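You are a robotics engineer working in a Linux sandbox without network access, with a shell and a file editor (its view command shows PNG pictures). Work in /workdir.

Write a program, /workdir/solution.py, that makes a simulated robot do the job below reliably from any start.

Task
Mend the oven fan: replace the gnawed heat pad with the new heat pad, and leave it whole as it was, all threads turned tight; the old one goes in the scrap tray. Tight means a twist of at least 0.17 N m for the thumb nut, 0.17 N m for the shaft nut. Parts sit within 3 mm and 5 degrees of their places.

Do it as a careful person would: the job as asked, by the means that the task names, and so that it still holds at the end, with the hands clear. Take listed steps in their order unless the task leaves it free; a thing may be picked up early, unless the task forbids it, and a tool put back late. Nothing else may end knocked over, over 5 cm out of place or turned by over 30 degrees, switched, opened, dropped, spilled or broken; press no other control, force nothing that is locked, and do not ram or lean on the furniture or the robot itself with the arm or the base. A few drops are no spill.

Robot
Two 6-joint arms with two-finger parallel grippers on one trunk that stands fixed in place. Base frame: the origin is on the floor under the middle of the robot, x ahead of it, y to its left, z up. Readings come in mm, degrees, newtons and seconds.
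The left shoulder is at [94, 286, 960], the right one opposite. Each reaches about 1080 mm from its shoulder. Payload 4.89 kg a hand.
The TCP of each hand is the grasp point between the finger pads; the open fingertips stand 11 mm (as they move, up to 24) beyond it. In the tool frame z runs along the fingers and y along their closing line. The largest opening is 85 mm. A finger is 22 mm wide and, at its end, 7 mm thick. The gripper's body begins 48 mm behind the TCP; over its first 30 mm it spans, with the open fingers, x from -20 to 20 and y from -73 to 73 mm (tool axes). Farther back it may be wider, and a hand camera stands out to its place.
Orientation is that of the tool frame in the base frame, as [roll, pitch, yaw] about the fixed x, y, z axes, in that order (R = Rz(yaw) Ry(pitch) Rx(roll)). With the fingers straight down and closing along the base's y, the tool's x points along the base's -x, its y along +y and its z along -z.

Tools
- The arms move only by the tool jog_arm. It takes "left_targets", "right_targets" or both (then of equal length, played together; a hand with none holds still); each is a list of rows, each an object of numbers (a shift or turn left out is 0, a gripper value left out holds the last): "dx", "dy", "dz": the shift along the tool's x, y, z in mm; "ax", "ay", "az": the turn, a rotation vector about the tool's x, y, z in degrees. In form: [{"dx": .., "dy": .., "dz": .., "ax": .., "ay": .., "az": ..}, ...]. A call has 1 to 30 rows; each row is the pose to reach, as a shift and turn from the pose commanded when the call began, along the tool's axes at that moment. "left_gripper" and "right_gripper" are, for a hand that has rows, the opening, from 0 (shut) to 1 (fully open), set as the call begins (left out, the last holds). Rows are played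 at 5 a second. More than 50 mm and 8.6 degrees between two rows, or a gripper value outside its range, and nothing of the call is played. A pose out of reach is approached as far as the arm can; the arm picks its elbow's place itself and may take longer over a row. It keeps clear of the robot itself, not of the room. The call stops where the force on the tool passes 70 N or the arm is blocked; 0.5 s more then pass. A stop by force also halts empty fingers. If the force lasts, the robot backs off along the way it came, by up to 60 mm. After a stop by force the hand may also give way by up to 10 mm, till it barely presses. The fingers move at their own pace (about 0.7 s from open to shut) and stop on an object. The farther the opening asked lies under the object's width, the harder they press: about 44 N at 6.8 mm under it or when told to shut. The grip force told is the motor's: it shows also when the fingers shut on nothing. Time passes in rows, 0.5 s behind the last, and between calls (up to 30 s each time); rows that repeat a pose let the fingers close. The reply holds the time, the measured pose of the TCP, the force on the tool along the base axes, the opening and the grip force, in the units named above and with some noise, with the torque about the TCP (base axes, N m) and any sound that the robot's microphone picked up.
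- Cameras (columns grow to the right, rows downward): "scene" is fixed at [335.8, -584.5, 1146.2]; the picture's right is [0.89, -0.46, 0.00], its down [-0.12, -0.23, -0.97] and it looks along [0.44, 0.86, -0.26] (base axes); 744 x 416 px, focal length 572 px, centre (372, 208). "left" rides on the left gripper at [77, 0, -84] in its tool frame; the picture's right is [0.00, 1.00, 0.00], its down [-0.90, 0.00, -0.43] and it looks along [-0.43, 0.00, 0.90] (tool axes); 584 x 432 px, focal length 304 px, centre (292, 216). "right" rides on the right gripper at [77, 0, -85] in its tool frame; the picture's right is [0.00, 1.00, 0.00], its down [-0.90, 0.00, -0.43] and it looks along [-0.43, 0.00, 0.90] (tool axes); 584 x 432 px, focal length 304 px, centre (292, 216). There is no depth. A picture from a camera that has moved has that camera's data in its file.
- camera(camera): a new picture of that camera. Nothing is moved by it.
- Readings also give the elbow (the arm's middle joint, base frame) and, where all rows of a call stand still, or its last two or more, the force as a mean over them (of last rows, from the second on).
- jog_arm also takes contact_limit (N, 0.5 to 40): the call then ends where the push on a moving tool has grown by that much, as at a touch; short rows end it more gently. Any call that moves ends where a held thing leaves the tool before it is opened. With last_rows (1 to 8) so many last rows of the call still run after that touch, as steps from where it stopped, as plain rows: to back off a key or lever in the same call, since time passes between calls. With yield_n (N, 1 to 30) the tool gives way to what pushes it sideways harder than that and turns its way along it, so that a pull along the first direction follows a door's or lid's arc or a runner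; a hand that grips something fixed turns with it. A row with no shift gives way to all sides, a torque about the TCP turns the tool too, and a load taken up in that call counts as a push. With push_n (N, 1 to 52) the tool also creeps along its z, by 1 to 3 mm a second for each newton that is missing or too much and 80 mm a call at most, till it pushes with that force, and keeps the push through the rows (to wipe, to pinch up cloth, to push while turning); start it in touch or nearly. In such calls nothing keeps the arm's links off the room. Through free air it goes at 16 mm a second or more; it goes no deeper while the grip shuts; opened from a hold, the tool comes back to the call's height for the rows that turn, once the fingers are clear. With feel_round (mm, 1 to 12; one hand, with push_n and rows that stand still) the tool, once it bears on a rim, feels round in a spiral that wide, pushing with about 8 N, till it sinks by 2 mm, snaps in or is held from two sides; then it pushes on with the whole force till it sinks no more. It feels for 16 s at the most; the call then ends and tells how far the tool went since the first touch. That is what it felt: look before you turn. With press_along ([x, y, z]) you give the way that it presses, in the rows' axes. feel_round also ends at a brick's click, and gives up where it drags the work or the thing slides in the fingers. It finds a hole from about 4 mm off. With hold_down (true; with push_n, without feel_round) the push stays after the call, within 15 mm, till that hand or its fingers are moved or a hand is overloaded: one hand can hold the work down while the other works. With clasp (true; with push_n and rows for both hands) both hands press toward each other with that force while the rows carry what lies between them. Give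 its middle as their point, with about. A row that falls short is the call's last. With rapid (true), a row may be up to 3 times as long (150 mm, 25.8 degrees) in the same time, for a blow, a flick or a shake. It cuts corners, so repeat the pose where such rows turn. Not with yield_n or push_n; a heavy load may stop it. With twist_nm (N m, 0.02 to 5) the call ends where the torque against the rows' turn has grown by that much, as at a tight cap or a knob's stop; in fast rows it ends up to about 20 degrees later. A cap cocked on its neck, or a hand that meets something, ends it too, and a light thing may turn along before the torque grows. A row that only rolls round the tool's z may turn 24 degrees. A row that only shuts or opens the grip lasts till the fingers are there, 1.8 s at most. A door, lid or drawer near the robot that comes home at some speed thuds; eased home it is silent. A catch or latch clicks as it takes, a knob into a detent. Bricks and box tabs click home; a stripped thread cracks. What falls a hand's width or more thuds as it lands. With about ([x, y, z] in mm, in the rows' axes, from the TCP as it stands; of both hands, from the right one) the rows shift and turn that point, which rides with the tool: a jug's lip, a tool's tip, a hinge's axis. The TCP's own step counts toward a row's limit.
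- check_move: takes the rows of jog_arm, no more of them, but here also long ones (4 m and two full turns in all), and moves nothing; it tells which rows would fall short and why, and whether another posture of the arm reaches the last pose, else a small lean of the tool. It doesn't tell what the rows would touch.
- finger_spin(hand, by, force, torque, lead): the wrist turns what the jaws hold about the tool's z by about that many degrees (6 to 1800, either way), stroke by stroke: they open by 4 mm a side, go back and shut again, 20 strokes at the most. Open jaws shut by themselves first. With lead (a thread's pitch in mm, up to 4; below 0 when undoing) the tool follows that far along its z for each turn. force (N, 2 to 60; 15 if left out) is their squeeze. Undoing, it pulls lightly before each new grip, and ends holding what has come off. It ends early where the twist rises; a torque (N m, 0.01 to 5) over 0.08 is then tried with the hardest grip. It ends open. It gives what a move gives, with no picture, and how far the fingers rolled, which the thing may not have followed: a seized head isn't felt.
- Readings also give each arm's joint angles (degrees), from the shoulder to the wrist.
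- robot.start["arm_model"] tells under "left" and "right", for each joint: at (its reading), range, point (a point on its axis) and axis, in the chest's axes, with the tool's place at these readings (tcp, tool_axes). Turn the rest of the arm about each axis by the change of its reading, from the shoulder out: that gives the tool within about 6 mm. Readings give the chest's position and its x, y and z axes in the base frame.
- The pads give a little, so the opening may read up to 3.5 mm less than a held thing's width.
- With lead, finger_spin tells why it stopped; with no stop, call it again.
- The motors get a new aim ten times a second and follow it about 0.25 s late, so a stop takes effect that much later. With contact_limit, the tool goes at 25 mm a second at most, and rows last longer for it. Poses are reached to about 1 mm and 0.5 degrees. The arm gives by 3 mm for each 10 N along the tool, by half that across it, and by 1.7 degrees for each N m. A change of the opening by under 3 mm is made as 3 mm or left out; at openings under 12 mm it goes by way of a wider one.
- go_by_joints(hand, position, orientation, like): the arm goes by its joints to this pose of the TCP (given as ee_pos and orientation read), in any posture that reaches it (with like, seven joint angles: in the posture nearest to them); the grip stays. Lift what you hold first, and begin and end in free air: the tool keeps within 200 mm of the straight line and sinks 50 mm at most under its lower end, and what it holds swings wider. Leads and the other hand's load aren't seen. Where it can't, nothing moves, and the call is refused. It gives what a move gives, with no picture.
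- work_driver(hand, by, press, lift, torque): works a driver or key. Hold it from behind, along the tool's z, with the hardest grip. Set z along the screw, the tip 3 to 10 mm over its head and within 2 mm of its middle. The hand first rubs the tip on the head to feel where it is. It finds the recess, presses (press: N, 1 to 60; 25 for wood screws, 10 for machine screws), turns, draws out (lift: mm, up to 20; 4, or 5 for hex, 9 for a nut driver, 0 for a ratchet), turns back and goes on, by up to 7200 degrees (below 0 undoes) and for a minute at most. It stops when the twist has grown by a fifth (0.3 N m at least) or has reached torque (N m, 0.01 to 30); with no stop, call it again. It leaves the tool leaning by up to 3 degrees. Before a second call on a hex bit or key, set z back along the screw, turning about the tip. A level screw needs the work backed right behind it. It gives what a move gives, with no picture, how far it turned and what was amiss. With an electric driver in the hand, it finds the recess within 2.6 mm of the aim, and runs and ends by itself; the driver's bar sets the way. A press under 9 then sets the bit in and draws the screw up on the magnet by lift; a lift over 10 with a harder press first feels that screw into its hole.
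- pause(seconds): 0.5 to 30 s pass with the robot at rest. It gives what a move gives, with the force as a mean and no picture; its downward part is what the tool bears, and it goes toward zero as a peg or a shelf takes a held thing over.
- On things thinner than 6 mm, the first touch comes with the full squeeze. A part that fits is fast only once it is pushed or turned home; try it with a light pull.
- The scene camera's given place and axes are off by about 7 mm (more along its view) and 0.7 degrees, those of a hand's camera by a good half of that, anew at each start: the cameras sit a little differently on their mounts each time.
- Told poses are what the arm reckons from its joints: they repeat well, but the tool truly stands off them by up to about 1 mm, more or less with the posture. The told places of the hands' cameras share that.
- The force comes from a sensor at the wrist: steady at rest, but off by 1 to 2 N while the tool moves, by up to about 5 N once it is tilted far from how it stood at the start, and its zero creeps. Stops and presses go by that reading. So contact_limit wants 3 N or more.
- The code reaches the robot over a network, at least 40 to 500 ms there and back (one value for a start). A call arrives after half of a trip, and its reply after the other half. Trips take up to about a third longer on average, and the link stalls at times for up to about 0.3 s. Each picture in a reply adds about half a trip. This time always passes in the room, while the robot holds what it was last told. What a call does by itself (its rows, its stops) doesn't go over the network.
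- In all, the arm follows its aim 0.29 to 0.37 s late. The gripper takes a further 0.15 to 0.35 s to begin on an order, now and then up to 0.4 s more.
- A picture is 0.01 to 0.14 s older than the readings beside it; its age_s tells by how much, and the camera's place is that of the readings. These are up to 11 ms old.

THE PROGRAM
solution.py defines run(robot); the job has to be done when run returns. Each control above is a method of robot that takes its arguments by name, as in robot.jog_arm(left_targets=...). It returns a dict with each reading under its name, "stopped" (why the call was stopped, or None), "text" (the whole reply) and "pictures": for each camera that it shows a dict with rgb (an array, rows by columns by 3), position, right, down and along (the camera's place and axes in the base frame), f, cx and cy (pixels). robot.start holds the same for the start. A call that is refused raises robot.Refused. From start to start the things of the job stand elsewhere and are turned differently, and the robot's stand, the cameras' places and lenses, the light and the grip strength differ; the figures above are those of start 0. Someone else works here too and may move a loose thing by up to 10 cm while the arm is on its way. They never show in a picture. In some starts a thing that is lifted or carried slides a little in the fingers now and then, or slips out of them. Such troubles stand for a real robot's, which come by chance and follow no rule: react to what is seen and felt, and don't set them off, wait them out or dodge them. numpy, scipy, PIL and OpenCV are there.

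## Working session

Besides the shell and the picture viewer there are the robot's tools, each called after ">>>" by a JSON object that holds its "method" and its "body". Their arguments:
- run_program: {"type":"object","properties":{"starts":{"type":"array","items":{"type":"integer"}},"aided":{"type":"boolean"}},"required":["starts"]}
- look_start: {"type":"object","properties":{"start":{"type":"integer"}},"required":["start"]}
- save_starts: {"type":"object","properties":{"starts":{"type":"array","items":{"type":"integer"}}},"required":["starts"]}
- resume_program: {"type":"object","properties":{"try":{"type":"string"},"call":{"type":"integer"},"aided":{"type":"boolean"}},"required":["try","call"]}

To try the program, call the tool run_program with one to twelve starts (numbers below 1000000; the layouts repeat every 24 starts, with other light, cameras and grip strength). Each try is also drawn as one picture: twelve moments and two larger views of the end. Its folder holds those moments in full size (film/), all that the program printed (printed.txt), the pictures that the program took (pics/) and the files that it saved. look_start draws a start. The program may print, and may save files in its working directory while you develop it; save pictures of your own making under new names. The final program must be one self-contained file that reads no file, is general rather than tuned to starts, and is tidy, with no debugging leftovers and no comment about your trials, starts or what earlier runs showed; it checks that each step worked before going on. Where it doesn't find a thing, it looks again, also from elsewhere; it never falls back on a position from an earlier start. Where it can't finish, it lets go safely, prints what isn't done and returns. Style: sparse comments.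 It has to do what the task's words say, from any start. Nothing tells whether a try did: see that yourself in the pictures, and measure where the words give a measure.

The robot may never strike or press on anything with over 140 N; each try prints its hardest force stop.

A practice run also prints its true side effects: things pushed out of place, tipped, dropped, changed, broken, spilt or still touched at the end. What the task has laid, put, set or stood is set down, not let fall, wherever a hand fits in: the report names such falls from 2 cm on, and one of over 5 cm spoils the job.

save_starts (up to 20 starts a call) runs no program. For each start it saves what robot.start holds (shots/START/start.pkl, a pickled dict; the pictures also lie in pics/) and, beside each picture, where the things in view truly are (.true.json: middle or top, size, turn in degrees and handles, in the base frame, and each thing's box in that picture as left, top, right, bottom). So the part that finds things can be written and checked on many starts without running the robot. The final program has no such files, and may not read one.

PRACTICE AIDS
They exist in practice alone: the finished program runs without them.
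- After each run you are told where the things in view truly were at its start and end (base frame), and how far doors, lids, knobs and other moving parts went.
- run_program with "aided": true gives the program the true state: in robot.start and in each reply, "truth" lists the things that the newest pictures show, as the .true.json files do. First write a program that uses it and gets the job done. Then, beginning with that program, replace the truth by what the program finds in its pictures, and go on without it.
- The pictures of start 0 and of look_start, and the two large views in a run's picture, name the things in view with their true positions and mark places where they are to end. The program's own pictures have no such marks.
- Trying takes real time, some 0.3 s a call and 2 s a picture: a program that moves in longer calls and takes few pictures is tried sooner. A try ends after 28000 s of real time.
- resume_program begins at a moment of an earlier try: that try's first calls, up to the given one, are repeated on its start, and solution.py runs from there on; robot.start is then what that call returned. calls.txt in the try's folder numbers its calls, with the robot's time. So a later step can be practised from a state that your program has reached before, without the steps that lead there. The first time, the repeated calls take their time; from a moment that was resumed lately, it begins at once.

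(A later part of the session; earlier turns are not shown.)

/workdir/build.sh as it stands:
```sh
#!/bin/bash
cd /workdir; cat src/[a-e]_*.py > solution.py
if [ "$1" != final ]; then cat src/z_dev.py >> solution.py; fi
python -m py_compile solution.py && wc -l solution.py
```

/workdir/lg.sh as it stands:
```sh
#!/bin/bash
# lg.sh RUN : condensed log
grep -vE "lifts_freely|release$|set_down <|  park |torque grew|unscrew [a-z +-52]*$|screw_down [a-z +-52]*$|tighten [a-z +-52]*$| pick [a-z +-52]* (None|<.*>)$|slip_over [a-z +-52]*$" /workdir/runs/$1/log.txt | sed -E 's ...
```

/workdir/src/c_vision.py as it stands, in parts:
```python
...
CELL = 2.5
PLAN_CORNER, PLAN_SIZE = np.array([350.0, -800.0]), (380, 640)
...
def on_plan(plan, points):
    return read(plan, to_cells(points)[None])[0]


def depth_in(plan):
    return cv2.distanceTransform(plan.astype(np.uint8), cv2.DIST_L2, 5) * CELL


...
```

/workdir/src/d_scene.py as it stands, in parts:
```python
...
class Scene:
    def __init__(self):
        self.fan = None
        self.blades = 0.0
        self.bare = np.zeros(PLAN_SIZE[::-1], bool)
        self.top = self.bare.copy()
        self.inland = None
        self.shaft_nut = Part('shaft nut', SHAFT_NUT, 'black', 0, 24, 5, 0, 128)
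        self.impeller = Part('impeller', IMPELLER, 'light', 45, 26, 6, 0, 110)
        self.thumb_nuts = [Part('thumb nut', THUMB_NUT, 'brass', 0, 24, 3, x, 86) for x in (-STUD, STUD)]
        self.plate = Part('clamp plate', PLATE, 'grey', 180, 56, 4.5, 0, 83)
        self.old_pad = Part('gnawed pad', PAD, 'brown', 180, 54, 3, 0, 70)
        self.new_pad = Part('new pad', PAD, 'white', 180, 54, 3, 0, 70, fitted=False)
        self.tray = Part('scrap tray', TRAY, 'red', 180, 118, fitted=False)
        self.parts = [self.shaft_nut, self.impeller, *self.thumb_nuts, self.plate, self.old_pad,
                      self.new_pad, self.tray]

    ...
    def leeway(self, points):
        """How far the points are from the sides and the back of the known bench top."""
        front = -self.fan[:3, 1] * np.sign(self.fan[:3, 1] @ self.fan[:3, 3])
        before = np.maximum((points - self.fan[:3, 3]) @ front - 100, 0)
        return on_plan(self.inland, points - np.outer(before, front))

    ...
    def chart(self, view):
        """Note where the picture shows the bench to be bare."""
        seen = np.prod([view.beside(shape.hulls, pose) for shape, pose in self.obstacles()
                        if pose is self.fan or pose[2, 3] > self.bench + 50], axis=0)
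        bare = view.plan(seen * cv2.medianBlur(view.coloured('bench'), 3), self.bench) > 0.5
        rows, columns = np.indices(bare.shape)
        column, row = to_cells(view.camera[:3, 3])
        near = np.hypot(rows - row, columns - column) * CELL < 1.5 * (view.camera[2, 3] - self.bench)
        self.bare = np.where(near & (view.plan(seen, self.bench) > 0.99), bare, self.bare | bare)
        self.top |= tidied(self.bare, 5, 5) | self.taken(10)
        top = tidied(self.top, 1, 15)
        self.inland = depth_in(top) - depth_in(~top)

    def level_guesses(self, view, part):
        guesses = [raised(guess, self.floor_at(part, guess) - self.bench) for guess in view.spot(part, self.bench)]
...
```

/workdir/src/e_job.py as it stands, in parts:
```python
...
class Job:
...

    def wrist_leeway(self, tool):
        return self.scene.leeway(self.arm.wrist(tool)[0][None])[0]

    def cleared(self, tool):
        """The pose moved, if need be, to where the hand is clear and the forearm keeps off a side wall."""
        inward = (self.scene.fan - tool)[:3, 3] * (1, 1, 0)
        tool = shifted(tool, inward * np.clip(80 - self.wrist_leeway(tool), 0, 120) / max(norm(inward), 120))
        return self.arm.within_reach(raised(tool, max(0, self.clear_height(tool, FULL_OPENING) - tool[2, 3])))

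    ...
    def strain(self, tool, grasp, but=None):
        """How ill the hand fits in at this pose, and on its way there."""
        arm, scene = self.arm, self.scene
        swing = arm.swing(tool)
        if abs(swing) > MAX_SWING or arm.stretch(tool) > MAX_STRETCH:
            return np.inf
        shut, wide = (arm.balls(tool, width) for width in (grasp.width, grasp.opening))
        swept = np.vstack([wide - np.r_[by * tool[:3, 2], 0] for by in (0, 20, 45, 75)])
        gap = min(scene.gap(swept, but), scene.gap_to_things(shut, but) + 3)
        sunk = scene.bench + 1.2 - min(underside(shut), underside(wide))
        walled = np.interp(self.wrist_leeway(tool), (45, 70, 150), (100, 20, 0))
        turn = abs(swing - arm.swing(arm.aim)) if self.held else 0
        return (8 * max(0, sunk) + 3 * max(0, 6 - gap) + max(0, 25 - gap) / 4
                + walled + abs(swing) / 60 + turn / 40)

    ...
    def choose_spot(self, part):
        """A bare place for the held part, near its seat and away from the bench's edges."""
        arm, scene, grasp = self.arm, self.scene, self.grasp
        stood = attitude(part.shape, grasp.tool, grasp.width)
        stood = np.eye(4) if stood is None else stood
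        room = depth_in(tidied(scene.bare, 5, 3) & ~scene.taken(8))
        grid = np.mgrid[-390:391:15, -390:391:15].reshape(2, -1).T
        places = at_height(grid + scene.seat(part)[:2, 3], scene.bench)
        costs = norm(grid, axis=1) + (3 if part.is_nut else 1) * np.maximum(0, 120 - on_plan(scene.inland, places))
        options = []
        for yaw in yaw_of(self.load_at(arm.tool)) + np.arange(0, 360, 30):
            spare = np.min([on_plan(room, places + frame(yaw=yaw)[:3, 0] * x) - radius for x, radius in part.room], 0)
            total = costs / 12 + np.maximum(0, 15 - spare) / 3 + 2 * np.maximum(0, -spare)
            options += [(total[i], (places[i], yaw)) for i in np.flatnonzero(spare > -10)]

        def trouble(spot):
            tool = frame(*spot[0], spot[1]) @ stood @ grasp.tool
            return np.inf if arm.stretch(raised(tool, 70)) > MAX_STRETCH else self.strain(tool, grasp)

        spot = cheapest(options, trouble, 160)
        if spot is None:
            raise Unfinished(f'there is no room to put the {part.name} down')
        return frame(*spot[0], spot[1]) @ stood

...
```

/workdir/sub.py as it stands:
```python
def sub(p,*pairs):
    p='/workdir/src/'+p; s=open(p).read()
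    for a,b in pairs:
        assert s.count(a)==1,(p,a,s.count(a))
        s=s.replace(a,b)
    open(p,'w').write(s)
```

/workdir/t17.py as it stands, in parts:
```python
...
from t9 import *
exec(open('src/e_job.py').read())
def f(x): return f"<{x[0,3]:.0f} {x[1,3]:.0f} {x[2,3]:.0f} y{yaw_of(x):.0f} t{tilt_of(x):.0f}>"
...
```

View /workdir/m.png

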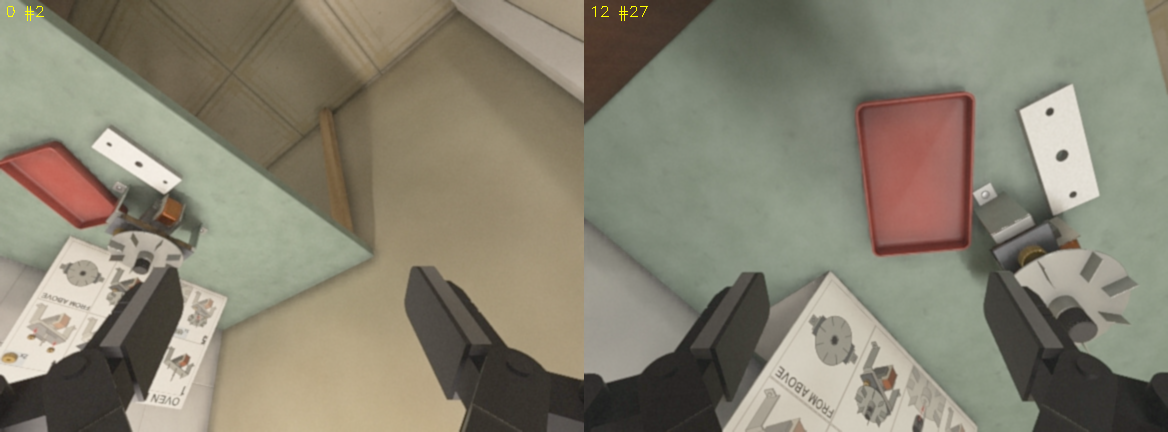

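```bash
cd /workdir; python - <<'EOF'
from sub import sub
sub('d_scene.py',
("        self.inland = None\n","        self.inland = self.outline = None\n"),
("(points - self.fan[:3, 3]) @ front - 100, 0)","(points - self.fan[:3, 3]) @ front - 50, 0)"),
("        self.inland = depth_in(top) - depth_in(~top)\n",
 "        self.inland = depth_in(top) - depth_in(~top)\n        self.outline = PLAN_CORNER + CELL * np.argwhere(abs(self.inland - 20) < CELL)[::4, ::-1]\n"))
sub('e_job.py',
('''    def wrist_leeway(self, tool):
        return self.scene.leeway(self.arm.wrist(tool)[0][None])[0]
''','''    def wall_gap(self, tool):
        """How far the forearm is from the bench's ends. A wall may stand there, unless the robot does."""
        along = self.scene.fan[:2, 0]
        free = np.vstack([self.scene.outline] + [arm.base[:2] for arm in self.arms]) @ along
        wrist = self.arm.wrist(tool)[0][:2] @ along
        return 20 + min(wrist - free.min(), free.max() - wrist)
'''),
("80 - self.wrist_leeway(tool)","80 - self.wall_gap(tool)"),
("np.interp(self.wrist_leeway(tool),","np.interp(self.wall_gap(tool),"),
("""        costs = norm(grid, axis=1) + (3 if part.is_nut else 1) * np.maximum(0, 120 - on_plan(scene.inland, places))
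""","""        costs = (norm(grid, axis=1) + 5 * np.maximum(0, 120 - scene.leeway(places))
                 + (3 if part.is_nut else 1) * np.maximum(0, 120 - on_plan(scene.inland, places)))
"""))
EOF
./build.sh; sed -i 's/wrist_leeway/wall_gap/g' t17.py; python t17.py 023_start51:1 023_start57:0 023_start55:0
```

```text
1729 solution.py
shaft nut lean 0.0 leeway 616.3823440084645
    spot <881 -391 740 y15 t0> strain 2.6 leeway 454 inland [120.27]
impeller grasp <0 0 30 y22 t180> strain 3.4
    spot <911 -496 741 y-30 t0> strain 2.2 leeway 402 inland [147.23]
thumb nut lean 0.0 leeway 610.8337554982922
    spot <799 -413 741 y15 t0> strain 2.6 leeway 381 inland [131.52]
thumb nut lean 6.5 leeway 586.9477636133477
    spot <888 6 741 y45 t0> strain 5.3 leeway 548 inland [114.07]
clamp plate grasp <-0 0 24 y0 t180> strain 4.9
    spot <806 14 741 y45 t0> strain 0.7 leeway 572 inland [50.37]
shaft nut lean 0.0 leeway 341.1911940593641
    spot <828 239 740 y-0 t0> strain 3.8 leeway 433 inland [120.31]
impeller grasp <0 0 30 y22 t180> strain 3.5
    spot <828 509 740 y-0 t0> strain 0.7 leeway 204 inland [120.31]
thumb nut lean 0.0 leeway 386.7859981806424
    spot <813 307 740 y-60 t0> strain 4.3 leeway 374 inland [105.23]
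thumb nut lean 0.0 leeway 296.07275944866467
    spot <963 516 740 y60 t0> strain 2.8 leeway 191 inland [171.55]
clamp plate grasp <-0 0 24 y-0 t180> strain 5.8
    spot <948 614 740 y150 t0> strain 13.6 leeway 108 inland [213.78]
shaft nut lean 0.0 leeway 338.15614395755796
    spot <914 510 740 y60 t0> strain 2.8 leeway 196 inland [145.78]
impeller grasp <-0 0 30 y22 t180> strain 3.5
    spot <779 510 740 y-0 t0> strain 0.7 leeway 203 inland [119.22]
thumb nut lean 0.0 leeway 383.33141376074286
    spot <959 278 740 y90 t0> strain 4.5 leeway 396 inland [125.86]
thumb nut lean 0.0 leeway 293.5136775799998
    spot <959 427 740 y90 t0> strain 4.7 leeway 266 inland [108.09]
clamp plate grasp <0 0 24 y-0 t180> strain 5.8
    spot <779 105 740 y30 t0> strain 1.8 leeway 551 inland [119.22]
```

View /workdir/m.png

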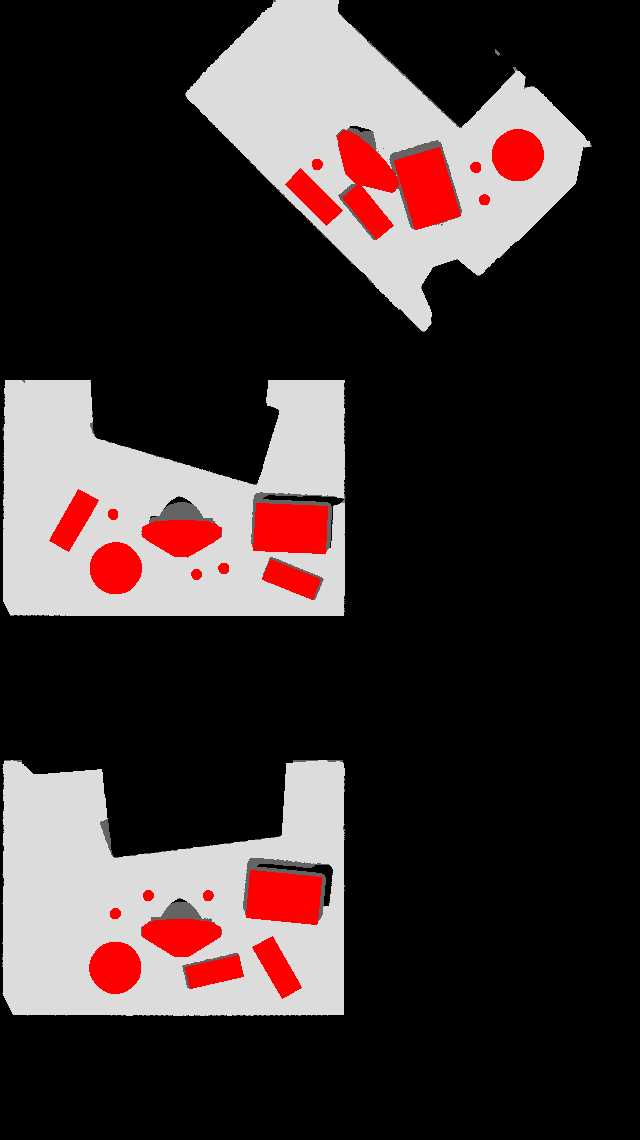

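```bash
cd /workdir; python - <<'EOF'
from sub import sub
sub('e_job.py',
('''        """How far the forearm is from the bench's ends. A wall may stand there, unless the robot does."""
        along = self.scene.fan[:2, 0]
        free = np.vstack([self.scene.outline] + [arm.base[:2] for arm in self.arms]) @ along
        wrist = self.arm.wrist(tool)[0][:2] @ along
        return 20 + min(wrist - free.min(), free.max() - wrist)
''','''        """How far the forearm is from where a wall may stand: outside the box round the bench and the robot."""
        free = np.vstack([self.scene.outline] + [arm.base[:2] for arm in self.arms])
        offsets = (free - self.arm.wrist(tool)[0][:2]) @ self.scene.fan[:2, :2]
        return 20 + min(*offsets.max(0), *-offsets.min(0))
'''))
EOF
./build.sh; python t17.py 023_start51:1 | grep spot
```

```text
1728 solution.py
    spot <881 -391 740 y15 t0> strain 2.6 leeway 246 inland [120.27]
    spot <911 -496 741 y-30 t0> strain 2.2 leeway 170 inland [147.23]
    spot <799 -413 741 y15 t0> strain 2.6 leeway 296 inland [131.52]
    spot <888 6 741 y45 t0> strain 5.3 leeway 463 inland [114.07]
    spot <806 14 741 y45 t0> strain 0.7 leeway 506 inland [50.37]
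```

>>> {"method": "run_program", "body": {"starts": [51,59,60,61,62,63], "aided": true}}

```text
start 51: the program ran to its end; ended at 841 s after 390 calls; force stops 0; side effects: none; picture: runs/025_start51/film.png
truly, at the start (base frame, mm): new heat pad middle [769.0, -121.0, 746.0], turned 39.0 degrees; clamp plate middle [894.0, -121.0, 831.0], turned -135.0 degrees; fan impeller middle [894.0, -121.0, 859.0], turned -135.0 degrees; thumb nut middle [858.0, -158.0, 833.0], turned -135.0 degrees; shaft nut middle [894.0, -121.0, 877.0], turned -135.0 degrees; gnawed heat pad middle [894.0, -121.0, 816.0], turned -135.0 degrees; scrap tray top [827.0, -271.0, 744.0], turned -163.0 degrees
truly, at the end (base frame, mm): new heat pad middle [894.0, -121.0, 816.0], turned 45.0 degrees; clamp plate middle [895.0, -121.0, 831.0], turned -135.0 degrees; fan impeller middle [849.0, 13.0, 749.0], turned -105.0 degrees; thumb nut middle [931.0, -84.0, 839.0], turned -27.0 degrees; thumb nut middle [858.0, -158.0, 833.0], turned 88.0 degrees; shaft nut middle [880.0, -391.0, 749.0], turned 57.0 degrees; gnawed heat pad middle [826.0, -268.0, 750.0], turned -163.0 degrees; scrap tray top [827.0, -271.0, 744.0], turned -163.0 degrees; scrap tray middle [827.0, -271.0, 752.0], turned -163.0 degrees
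Stopped: row 3 steps farther than a row can; nothing moved. Not done: fit the thumb nut; fit the impeller; fit the shaft nut.

start 59: the program ran to its end; ended at 1060 s after 471 calls; force stops 0; side effects: none; picture: runs/025_start59/film.png
truly, at the start (base frame, mm): new heat pad middle [708.0, 194.0, 746.0], turned -65.0 degrees; clamp plate middle [818.0, 247.0, 831.0], turned -90.0 degrees; fan impeller middle [818.0, 247.0, 859.0], turned -90.0 degrees; thumb nut middle [818.0, 299.0, 833.0], turned -90.0 degrees; thumb nut middle [818.0, 195.0, 833.0], turned -90.0 degrees; shaft nut middle [818.0, 247.0, 877.0], turned -90.0 degrees; gnawed heat pad middle [818.0, 247.0, 816.0], turned -90.0 degrees; scrap tray top [827.0, -45.0, 744.0], turned -86.0 degrees
truly, at the end (base frame, mm): new heat pad middle [818.0, 246.0, 816.0], turned -90.0 degrees; clamp plate middle [819.0, 247.0, 831.0], turned -90.0 degrees; fan impeller middle [817.0, 247.0, 859.0], turned -90.0 degrees; thumb nut middle [818.0, 195.0, 833.0], turned 106.0 degrees; shaft nut middle [818.0, 247.0, 877.0], turned 120.0 degrees; gnawed heat pad middle [826.0, -47.0, 750.0], turned -86.0 degrees
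The heat pad is replaced and the fan is whole again.

start 60: the program ran to its end; ended at 1113 s after 469 calls; force stops 0; side effects: none; picture: runs/025_start60/film.png
truly, at the start (base frame, mm): new heat pad middle [753.0, -6.0, 746.0], turned -68.0 degrees; clamp plate middle [868.0, 297.0, 831.0], turned -90.0 degrees; fan impeller middle [868.0, 297.0, 859.0], turned -90.0 degrees; thumb nut middle [868.0, 349.0, 833.0], turned -90.0 degrees; thumb nut middle [868.0, 245.0, 833.0], turned -90.0 degrees; shaft nut middle [868.0, 297.0, 877.0], turned -90.0 degrees; gnawed heat pad middle [868.0, 297.0, 816.0], turned -90.0 degrees; scrap tray top [929.0, 14.0, 744.0], turned -107.0 degrees
truly, at the end (base frame, mm): new heat pad middle [868.0, 297.0, 816.0], turned -90.0 degrees; clamp plate middle [869.0, 297.0, 831.0], turned -90.0 degrees; fan impeller middle [869.0, 297.0, 859.0], turned -90.0 degrees; thumb nut middle [868.0, 245.0, 833.0], turned 134.0 degrees; shaft nut middle [868.0, 297.0, 877.0], turned 58.0 degrees; gnawed heat pad middle [926.0, 14.0, 750.0], turned -108.0 degrees; scrap tray top [929.0, 14.0, 744.0], turned -107.0 degrees
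The heat pad is replaced and the fan is whole again.

start 61: the program ran to its end; ended at 991 s after 464 calls; force stops 0; side effects: none; picture: runs/025_start61/film.png
truly, at the start (base frame, mm): new heat pad middle [756.0, 203.0, 746.0], turned 3.0 degrees; clamp plate middle [868.0, 297.0, 831.0], turned -90.0 degrees; fan impeller middle [868.0, 297.0, 859.0], turned -90.0 degrees; thumb nut middle [868.0, 349.0, 833.0], turned -90.0 degrees; thumb nut middle [868.0, 245.0, 833.0], turned -90.0 degrees; shaft nut middle [868.0, 297.0, 877.0], turned -90.0 degrees; gnawed heat pad middle [868.0, 297.0, 816.0], turned -90.0 degrees; scrap tray top [782.0, 49.0, 744.0], turned -16.0 degrees
truly, at the end (base frame, mm): new heat pad middle [869.0, 297.0, 816.0], turned 90.0 degrees; clamp plate middle [868.0, 296.0, 831.0], turned -90.0 degrees; fan impeller middle [868.0, 297.0, 859.0], turned -90.0 degrees; thumb nut middle [868.0, 245.0, 833.0], turned 77.0 degrees; shaft nut middle [868.0, 297.0, 877.0], turned 101.0 degrees; gnawed heat pad middle [784.0, 49.0, 750.0], turned 164.0 degrees; scrap tray top [782.0, 49.0, 744.0], turned -16.0 degrees; scrap tray middle [782.0, 49.0, 752.0], turned -16.0 degrees
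The heat pad is replaced and the fan is whole again.

start 62: the program ran to its end; ended at 585 s after 242 calls; force stops 0; side effects: none; picture: runs/025_start62/film.png
truly, at the start (base frame, mm): new heat pad middle [748.0, 146.0, 746.0], turned 94.0 degrees; clamp plate middle [818.0, 297.0, 831.0], turned -90.0 degrees; fan impeller middle [818.0, 297.0, 859.0], turned -90.0 degrees; thumb nut middle [818.0, 349.0, 833.0], turned -90.0 degrees; thumb nut middle [818.0, 245.0, 833.0], turned -90.0 degrees; shaft nut middle [818.0, 297.0, 877.0], turned -90.0 degrees; gnawed heat pad middle [818.0, 297.0, 816.0], turned -90.0 degrees; scrap tray top [871.0, 67.0, 744.0], turned -90.0 degrees
truly, at the end (base frame, mm): new heat pad middle [748.0, 146.0, 746.0], turned 94.0 degrees; clamp plate middle [818.0, 297.0, 831.0], turned -90.0 degrees; fan impeller middle [713.0, 432.0, 749.0], turned -90.0 degrees; thumb nut middle [700.0, 325.0, 752.0], turned -17.0 degrees; thumb nut middle [818.0, 245.0, 833.0], turned -90.0 degrees; shaft nut middle [818.0, 477.0, 749.0], turned 149.0 degrees; gnawed heat pad middle [818.0, 297.0, 816.0], turned -90.0 degrees; scrap tray top [871.0, 67.0, 744.0], turned -90.0 degrees; scrap tray middle [871.0, 67.0, 752.0], turned -90.0 degrees
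Stopped: the arm was stopped on its way (out of reach). Not done: take off the thumb nut; take off the thumb nut; take off the clamp plate; put the gnawed pad in the tray; fit the new pad; fit the clamp plate; fit the thumb nut; fit the thumb nut; fit the impeller; fit the shaft nut.

start 63: the program ran to its end; ended at 1165 s after 464 calls; force stops 0; side effects: none; picture: runs/025_start63/film.png
truly, at the start (base frame, mm): new heat pad middle [726.0, 141.0, 746.0], turned -128.0 degrees; clamp plate middle [818.0, 247.0, 831.0], turned -90.0 degrees; fan impeller middle [818.0, 247.0, 859.0], turned -90.0 degrees; thumb nut middle [818.0, 299.0, 833.0], turned -90.0 degrees; thumb nut middle [818.0, 195.0, 833.0], turned -90.0 degrees; shaft nut middle [818.0, 247.0, 877.0], turned -90.0 degrees; gnawed heat pad middle [818.0, 247.0, 816.0], turned -90.0 degrees; scrap tray top [917.0, -23.0, 744.0], turned -58.0 degrees
truly, at the end (base frame, mm): new heat pad middle [818.0, 246.0, 816.0], turned -90.0 degrees; clamp plate middle [819.0, 246.0, 831.0], turned -90.0 degrees; fan impeller middle [818.0, 247.0, 859.0], turned -90.0 degrees; thumb nut middle [818.0, 195.0, 833.0], turned 109.0 degrees; shaft nut middle [818.0, 247.0, 877.0], turned 109.0 degrees; gnawed heat pad middle [912.0, -17.0, 750.0], turned -58.0 degrees
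The heat pad is replaced and the fan is whole again.
```

```bash
cd /workdir; ./lg.sh 025_start51 170 | tail -42; tail -8 runs/025_start51/moves.txt | cut -c1-300; echo; ./lg.sh 025_start62 190 | tail -40; tail -12 runs/025_start62/moves.txt | cut -c1-500
```

```text
 580.7 #269 locate view55 scrap tray -> True <828.1 -270.8 741.6 y16.8 t0> 0.85 T[827, -271, 752] y-163 t0
 580.7 #269 refit new pad
 580.7 #269 choose_grasp new pad None () -> <-44 0 23.3 y0 t180> w54/74 
 585.2 #271 locate view56 new pad -> True <769.7 -121.4 741.6 y39.2 t0> 1.28 T[769, -121, 746] y39 t0
 589.5 #273 locate view57 new pad -> True <769.9 -121.4 741.6 y39.2 t0> 1.24 T[769, -121, 746] y39 t0
 593.2 #275 locate view58 new pad -> True <770.1 -121.2 741.6 y39.2 t0> 1.20 T[769, -121, 746] y39 t0
 595.9 #277 take new pad <770.7 -121.8 741.6 y39.6 t0> 54 -> None [ 44.05 -0.87 -23.7 -0.5 0. 0.59] w54 T[769, -122, 747] y39 t0
 597.6 #278 carry 156 high 12 rows, swing 28 35
 600.9 #280 check_hold -> False [ 44.05 -0.87 -23.7 -0.5 0. 0.59] <895.7 -120.7 892.5 y45.1 t0.2> T[894, -121, 897] y45 t0
 609.3 #284 seat_error new pad -> (0.43 0.64 0.04) T[894, -121, 816] y45 t0
 609.3 #284 refit clamp plate
 609.3 #284 choose_grasp clamp plate <895.9 -120.9 824.6 y45.1 t0> () -> <-0 -0 24.3 y-0 t180> w56/76 
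 613.3 #286 locate view62 clamp plate -> True <895.8 -495.6 741.6 y15.3 t0> 1.01 T[894, -496, 748] y-165 t0
 617.6 #288 locate view63 clamp plate -> True <895.7 -495.9 741.6 y15.1 t0> 1.01 T[894, -496, 748] y-165 t0
 621.5 #290 locate view64 clamp plate -> True <895.8 -495.8 741.6 y15 t0> 0.96 T[894, -496, 748] y-165 t0
 624.1 #292 take clamp plate <895.8 -496.5 741.6 y15.1 t0> 56 -> None [ 0.27 -0.59 -24.71 -0.2 -0.2 -0.07] w55.9 T[894, -496, 748] y-165 t0
 626 #293 carry 155 high 19 rows, swing 30 34
 631 #295 check_hold -> True [ -0.07 -1.02 -25.29 -0.07 -0.12 0.13] <895.6 -121.1 891.5 y45.1 t0.1> T[894, -121, 899] y-135 t0
 640.2 #300 seat_error clamp plate -> (0.48 0.48 0.10) T[895, -121, 831] y-135 t0
 640.2 #300 refit thumb nut-52
 640.2 #300 choose_grasp thumb nut-52 None () -> <0 0 27.2 y-135 t180> w24/39 
 644.3 #302 locate view68 thumb nut-52 -> True <801 -413.3 741.6 y129.6 t0> 1.09 alt 0.78/t0 T[964, -189, 747] y51 t0 T[800, -413, 747] y63 t0
 647.8 #304 locate view69 thumb nut-52 -> True <801 -413.5 741.6 y129.6 t0> 1.11 T[800, -413, 747] y63 t0
 650.9 #306 locate view70 thumb nut-52 -> True <800.8 -413.2 741.6 y129.6 t0> 1.04 T[800, -413, 747] y63 t0
 652.5 #308 take thumb nut-52 <800.7 -413.3 741.6 y129.6 t0> 24 -> None [ -0.59 0.03 -27.71 0. -0. 135. ] w23.2 T[800, -413, 747] y62 t0
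 654.5 #309 carry 112 high 14 rows, swing 4 6
 658.4 #311 check_hold -> True [ -0.59 0.04 -32.46 0. -0. 135. ] <858.9 -157.1 846.8 y150 t0.1> T[964, -189, 747] y51 t0 T[858, -157, 852] y83 t0
 780.3 #364 tighten thumb nut-52 -> True felt [-1.26 0.61]
 781.7 #366 seat_error thumb nut-52 -> (0.45 1.48 0.00) T[964, -189, 747] y51 t0 T[858, -158, 833] y88 t0
 781.7 #366 refit thumb nut+52
 781.7 #366 choose_grasp thumb nut+52 None () -> <-0 0 27.2 y-60 t176> w24/39 
 785.2 #368 locate view74 thumb nut+52 -> True <965.2 -189.3 741.6 y163.1 t0> 1.15 T[964, -189, 747] y51 t0 T[858, -158, 833] y88 t0
 788.6 #370 locate view75 thumb nut+52 -> True <965.2 -189.5 741.6 y163.1 t0> 1.14 T[964, -189, 747] y51 t0 T[858, -158, 833] y88 t0
 791.7 #372 locate view76 thumb nut+52 -> True <965.1 -189.4 741.6 y163.1 t0> 1.08 T[964, -189, 747] y51 t0 T[858, -158, 833] y88 t0
 793.5 #374 take thumb nut+52 <967.9 -188.6 741.6 y163.1 t0> 24 -> None [ -0.3 -0.55 -27.82 3.43 -2.43 59.25] w25.1 T[966, -188, 747] y50 t1 T[858, -158, 833] y88 t0
 795.5 #375 carry 112 high 19 rows, swing 97 32
 800.3 #377 check_hold -> False [ -0.3 -0.55 -27.82 3.43 -2.43 59.25] <932.7 -83.8 851.4 y105.3 t4.7> T[932, -83, 857] y-8 t5 T[858, -158, 833] y88 t0
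 821 #379 >> right hand out of reach, approached as far as the arm can: row 2 (row 2: the arm is stretched; short by 0 mm and 0 degrees) | the right tool went [929, -84.2
 831.8 #387 screw_down RAISED Refused('row 3 steps farther than a row can; nothing moved')
 831.8 #387 refit RAISED Refused('row 3 steps farther than a row can; nothing moved')
 831.8 #387 withdraw
 841.1 #390 cpu 63
  826.9 #382 jog_arm n=10 [   0.     -0.      0.      0.      0.   -114.68] {} [927.5, -82.7, 858.1] [-177.2, -5.8, -17.4] [0.9, 0.1, 0.9] [-0.02, 0.15, -0.02] 32.3 
  828.5 #383 jog_arm n=1 [0. 0. 0. 0. 0. 0.] {'right_gripper': 0.1411764705882353} [927.3, -83.3, 857.6] [-177.4, -5.8, -17.4] [-0.6, -2.6, 1.3] [-0.07, -0.01, -0.02] 25.1 
  829.5 #384 jog_arm n=1 [0. 0. 1. 0. 0. 0.] {} [927.3, -83.3, 857.6] [-177.4, -5.8, -17.4] [-3.0, -3.4, 3.0] [-0.03, 0.02, -0.01] 25.1 
  830.5 #385 jog_arm n=11 [  0.     0.     0.68   0.     0.   246.  ] {'twist_nm': 0.1} [928.2, -83.0, 857.5] [-176.9, -5.1, -26.1] [0.2, -0.6, -0.6] [-0.03, 0.08, 0.0] 25.1 stopped in row 3 (right hand): the torque grew by the amount asked; the commanded pose is now the measured one
  831.8 #386 jog_arm n=1 [0. 0. 0. 0. 0. 0.] {'right_gripper': 0.3764705882352941} [927.9, -80.6, 858.9] [-177.4, -5.2, -24.7] [5.7, 8.0, 0.3] [-0.22, 0.2, -0.04] 30.4 
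  834.5 #388 jog_arm n=1 [0. 0. 0. 0. 0. 0.] {'right_gripper': 0.4517647058823529} [927.6, -78.7, 860.3] [-177.5, -5.1, -24.7] [4.6, 6.1, 2.0] [-0.26, 0.18, -0.04] 37.6 
  835.9 #389 jog_arm n=3 [  0.     0.   -40.     0.31   0.39   0.01] {} [924.0, -83.5, 897.9] [-176.8, -5.5, -24.8] [0.3, -0.5, 0.3] [0.06, 0.05, -0.01] 38.4 
  841.1 #390 jog_arm n=21 [-156.69  157.24 -149.21   -8.26    1.91  143.22] {'right_gripper': 1.0} [700.9, -161.9, 1022.1] [-180.0, -0.1, -168.2] [0.8, 0.2, 0.2] [-0.03, 0.12, 0.0] 85.1 

 183.8 #82 carry 160 high 13 rows, swing 22 10
 187.5 #84 check_hold -> False [ 0.07 0.41 -29.94 0.08 0.12 -22.48] <711.9 431.6 777.7 y0 t0.2> T[713, 432, 787] y-90 t0
 195.4 #89 locate view21 impeller -> True <712.3 431.6 739.5 y0 t0> 1.10 T[713, 432, 749] y-90 t0
 195.4 #89 measure_studs
 208.7 #95 measure_studs -> None fan <817.2 296.6 739.5 y90.1 t0> blades -89.98
 208.7 #95 remove thumb nut+52
 311.4 #135 take thumb nut+52 <818 348.2 839.7 y154.7 t0> 24 -> None [ -0.01 0.38 -27.81 -0.1 0.1 0. ] w25 T[818, 348, 848] y147 t0 T[818, 245, 833] y-90 t0
 311.4 #135 choose_spot thumb nut+52 -> <892.1 498.6 739.5 y154.7 t0> 
 311.4 #135 carry 112 high 11 rows, swing 150 140
 315.4 #136 >> stopped in row 10 (left hand): the held thing left the tool; the commanded pose is now the measured one [883, 479.4, 817.1] [-0.6, -0.2, 0.2] [0.05, -0.11, 0] 11.5
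 316.8 #137 set_down RAISED Slipped('the thumb nut slipped out of the fingers')
 316.8 #137 search thumb nut+52
 336.8 #144 identify (view26 view27 view28) thumb nut+52 <882.7 479 789.3 y154.7 t0> -> True <917.6 527.1 753 y-1.3 t180> 0.90 alt 0.81/t0 T[918, 527, 747] y124 t180 T[818, 245, 833] y-90 t0
 354.4 #152 identify (view29 view30 view31 view32) thumb nut+52 <917.6 527.1 753 y-1.3 t180> -> True <917.6 527 753 y4 t180> 0.97 T[918, 527, 747] y124 t180 T[818, 245, 833] y-90 t0
 354.4 #152 choose_grasp thumb nut+52 None () -> <10.9 -2.9 -15.6 y-15 t30> w24/39 
 368.9 #154 locate view33 thumb nut+52 -> True <917.4 526.8 753 y4 t180> 1.06 T[918, 527, 747] y124 t180 T[818, 245, 833] y-90 t0
 372.5 #156 locate view34 thumb nut+52 -> True <917.2 527.1 753 y4 t180> 1.02 T[918, 527, 747] y124 t180 T[818, 245, 833] y-90 t0
 375.8 #158 locate view35 thumb nut+52 -> True <917.2 527.1 753 y4 t180> 0.90 T[918, 527, 747] y124 t180 T[818, 245, 833] y-90 t0
 377.8 #160 take thumb nut+52 <917.4 527.3 753 y4 t180> 24 -> None [ 2.27 0.2 -19.23 -19.51 -149.02 5.57] w23.7 T[919, 527, 747] y125 t180 T[818, 245, 833] y-90 t0
 379.8 #161 choose_spot thumb nut+52 -> <682.1 318.6 750.7 y-98.5 t79> 
 379.8 #161 carry 170 high 38 rows, swing 3 -67
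 388.1 #162 >> left hand out of reach, approached as far as the arm can: row 24 (row 24: the arm would meet the robot's body; short by 10 mm and 1 degrees) [890.3, 513.6, 930.1] [-1.5, -6.3,
 390.1 #163 set_down RAISED Blocked('the arm was stopped on its way (out of reach)')
 390.1 #163 remove RAISED Blocked('the arm was stopped on its way (out of reach)')
 390.1 #163 withdraw
 390.1 #163 choose_spot thumb nut+52 -> <697.1 318.6 750.7 y-102.6 t79> 
 390.1 #163 carry 132 high 17 rows, swing -92 -80
 396.2 #165 check_hold -> False [ 2.27 0.2 -19.23 -19.51 -149.02 5.57] <698.7 317.9 787.6 y-102.3 t79.2> T[700, 324, 788] y-19 t79 T[818, 245, 833] y-90 t0
 402.8 #169 search thumb nut+52
 416.4 #175 identify (view38 view39 view40) thumb nut+52 <699.1 318 750.7 y-102.5 t0> -> True <697.5 318.1 751.8 y73.5 t90> 0.84 alt 0.80/t90 T[700, 325, 752] y-17 t90 T[818, 245, 833] y-90 
 434.1 #183 identify (view41 view42 view43 view44) thumb nut+52 <697.5 318.1 751.8 y73.5 t90> -> False <697.5 318.1 751.8 y73.5 t90> 0.54 T[700, 325, 752] y-17 t90 T[818, 245, 833] y-90 t0
 450 #189 identify (view45 view46 view47) thumb nut+52 <817.2 296.6 739.5 y0.8 t180> -> True <697.5 319.1 749.1 y73.1 t81.2> 0.76 T[700, 325, 752] y-17 t90 T[818, 245, 833] y-90 t0
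 469.3 #197 identify (view48 view49 view50 view51) thumb nut+52 <697.5 319.1 749.1 y73.1 t81.2> -> False <697.5 319.1 749.1 y73.1 t81.2> 0.54 T[700, 325, 752] y-17 t90 T[818, 245, 833] y-90 
 486.2 #203 identify (view52 view53 view54) thumb nut+52 <769.8 105.9 739.5 y0.8 t180> -> True <698.8 325.8 739.5 y73.1 t0> 0.68 T[700, 325, 752] y-17 t90 T[818, 245, 833] y-90 t0
 504.3 #211 identify (view55 view56 view57 view58) thumb nut+52 <698.8 325.8 739.5 y73.1 t0> -> False <698.8 325.8 739.5 y73.1 t0> 0.53 T[700, 325, 752] y-17 t90 T[818, 245, 833] y-90 t0
 520.5 #217 identify (view59 view60 view61) thumb nut+52 <764.5 485.9 739.5 y0.8 t180> -> True <697.9 318.4 751.8 y73.7 t90> 0.90 alt 0.64/t118 T[700, 325, 752] y-17 t90 T[818, 245, 833] y-9
 539.1 #225 identify (view62 view63 view64 view65) thumb nut+52 <697.9 318.4 751.8 y73.7 t90> -> False <697.9 318.4 751.8 y73.7 t90> 0.54 T[700, 325, 752] y-17 t90 T[818, 245, 833] y-90 t0
 556.5 #231 identify (view66 view67 view68) thumb nut+52 <771.8 -34.1 739.5 y0.8 t180> -> True <700.2 323.5 739.5 y73.7 t0> 0.74 T[700, 325, 752] y-17 t90 T[818, 245, 833] y-90 t0
 574.5 #239 identify (view69 view70 view71 view72) thumb nut+52 <700.2 323.5 739.5 y73.7 t0> -> True <697.3 318.3 751.8 y72.6 t90> 0.75 T[700, 325, 752] y-17 t90 T[818, 245, 833] y-90 t0
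 585 #242 cpu 80
  535.0 #222 jog_arm n=14 [-60.01  59.96   0.04   0.02   0.07  89.99] {'left_gripper': 1.0} [653.1, 358.2, 869.3] [179.8, 0.1, 137.9] [-0.7, -0.2, 0.6] [0.04, -0.11, 0.01] 84.8 
  539.1 #224 jog_arm n=14 [-59.96  60.14   0.05   0.07  -0.02  89.99] {'left_gripper': 1.0} [737.8, 363.4, 869.4] [-179.8, -0.1, 48.2] [-0.7, 0.2, 0.0] [-0.03, -0.11, 0.01] 84.8 
  546.7 #226 jog_arm n=12 [-213.69  302.59 -100.45   -0.06   -0.02   11.41] {'left_gripper': 1.0} [820.2, 1.6, 969.6] [-179.7, 0.0, 36.6] [-0.7, 0.3, 0.2] [-0.03, -0.09, -0.01] 84.8 
  551.6 #228 jog_arm n=18 [ -90.04  -52.03    0.12   -0.05   -0.09 -120.  ] {'left_gripper': 1.0} [717.0, -10.3, 970.1] [-179.9, 0.2, 156.8] [0.0, 0.1, 0.9] [0.0, 0.02, 0.0] 84.8 
  556.5 #230 jog_arm n=18 [ -89.86  -52.07    0.31    0.46   -0.27 -119.94] {'left_gripper': 1.0} [778.3, -93.6, 969.4] [-179.7, -0.3, -83.5] [-0.4, 0.4, 0.4] [-0.06, -0.05, 0.01] 84.8 
  562.1 #232 jog_arm n=12 [-379.17   -9.17   98.17   -0.26   -0.41  -41.81] {'left_gripper': 1.0} [744.8, 283.6, 869.3] [179.7, -0.2, -41.9] [0.0, -0.4, 0.2] [0.06, -0.01, 0.01] 84.8 
  566.2 #234 jog_arm n=14 [-59.88  60.03  -0.02   0.02  -0.12  89.92] {'left_gripper': 1.0} [659.9, 279.0, 869.5] [-179.8, -0.1, -131.6] [0.0, 0.1, 0.5] [0.0, 0.0, 0.0] 84.8 
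  570.4 #236 jog_arm n=14 [-60.01  59.83  -0.08  -0.07   0.02  90.01] {'left_gripper': 1.0} [655.2, 363.2, 869.6] [-179.9, 0.1, 138.3] [0.1, -0.1, 0.4] [0.03, 0.01, 0.02] 84.8 
  574.5 #238 jog_arm n=14 [-59.97  60.08   0.04  -0.     0.05  89.98] {'left_gripper': 1.0} [740.4, 368.8, 869.7] [-179.9, 0.0, 48.3] [-0.7, 0.0, 0.2] [0.0, -0.09, 0.01] 84.8 
  578.6 #240 jog_arm n=1 [0. 0. 0. 0. 0. 0.] {'left_gripper': 1.0} [740.3, 368.6, 869.2] [-179.9, -0.1, 48.4] [-0.7, -0.1, 0.2] [0.02, -0.08, 0.01] 84.8 
  580.0 #241 jog_arm n=3 [  0.   0. -40.   0.   0.   0.] {} [740.5, 368.5, 909.9] [-179.9, -0.1, 48.4] [-0.3, 0.3, 0.2] [-0.04, -0.03, 0.01] 84.8 
  585.0 #242 jog_arm n=20 [-137.54  -42.46 -109.85    0.01   -0.07 -132.44] {'left_gripper': 1.0} [617.4, 293.4, 1019.3] [179.8, -0.2, -179.1] [-0.4, 0.3, 0.2] [-0.03, -0.05, 0.01] 84.8 
```

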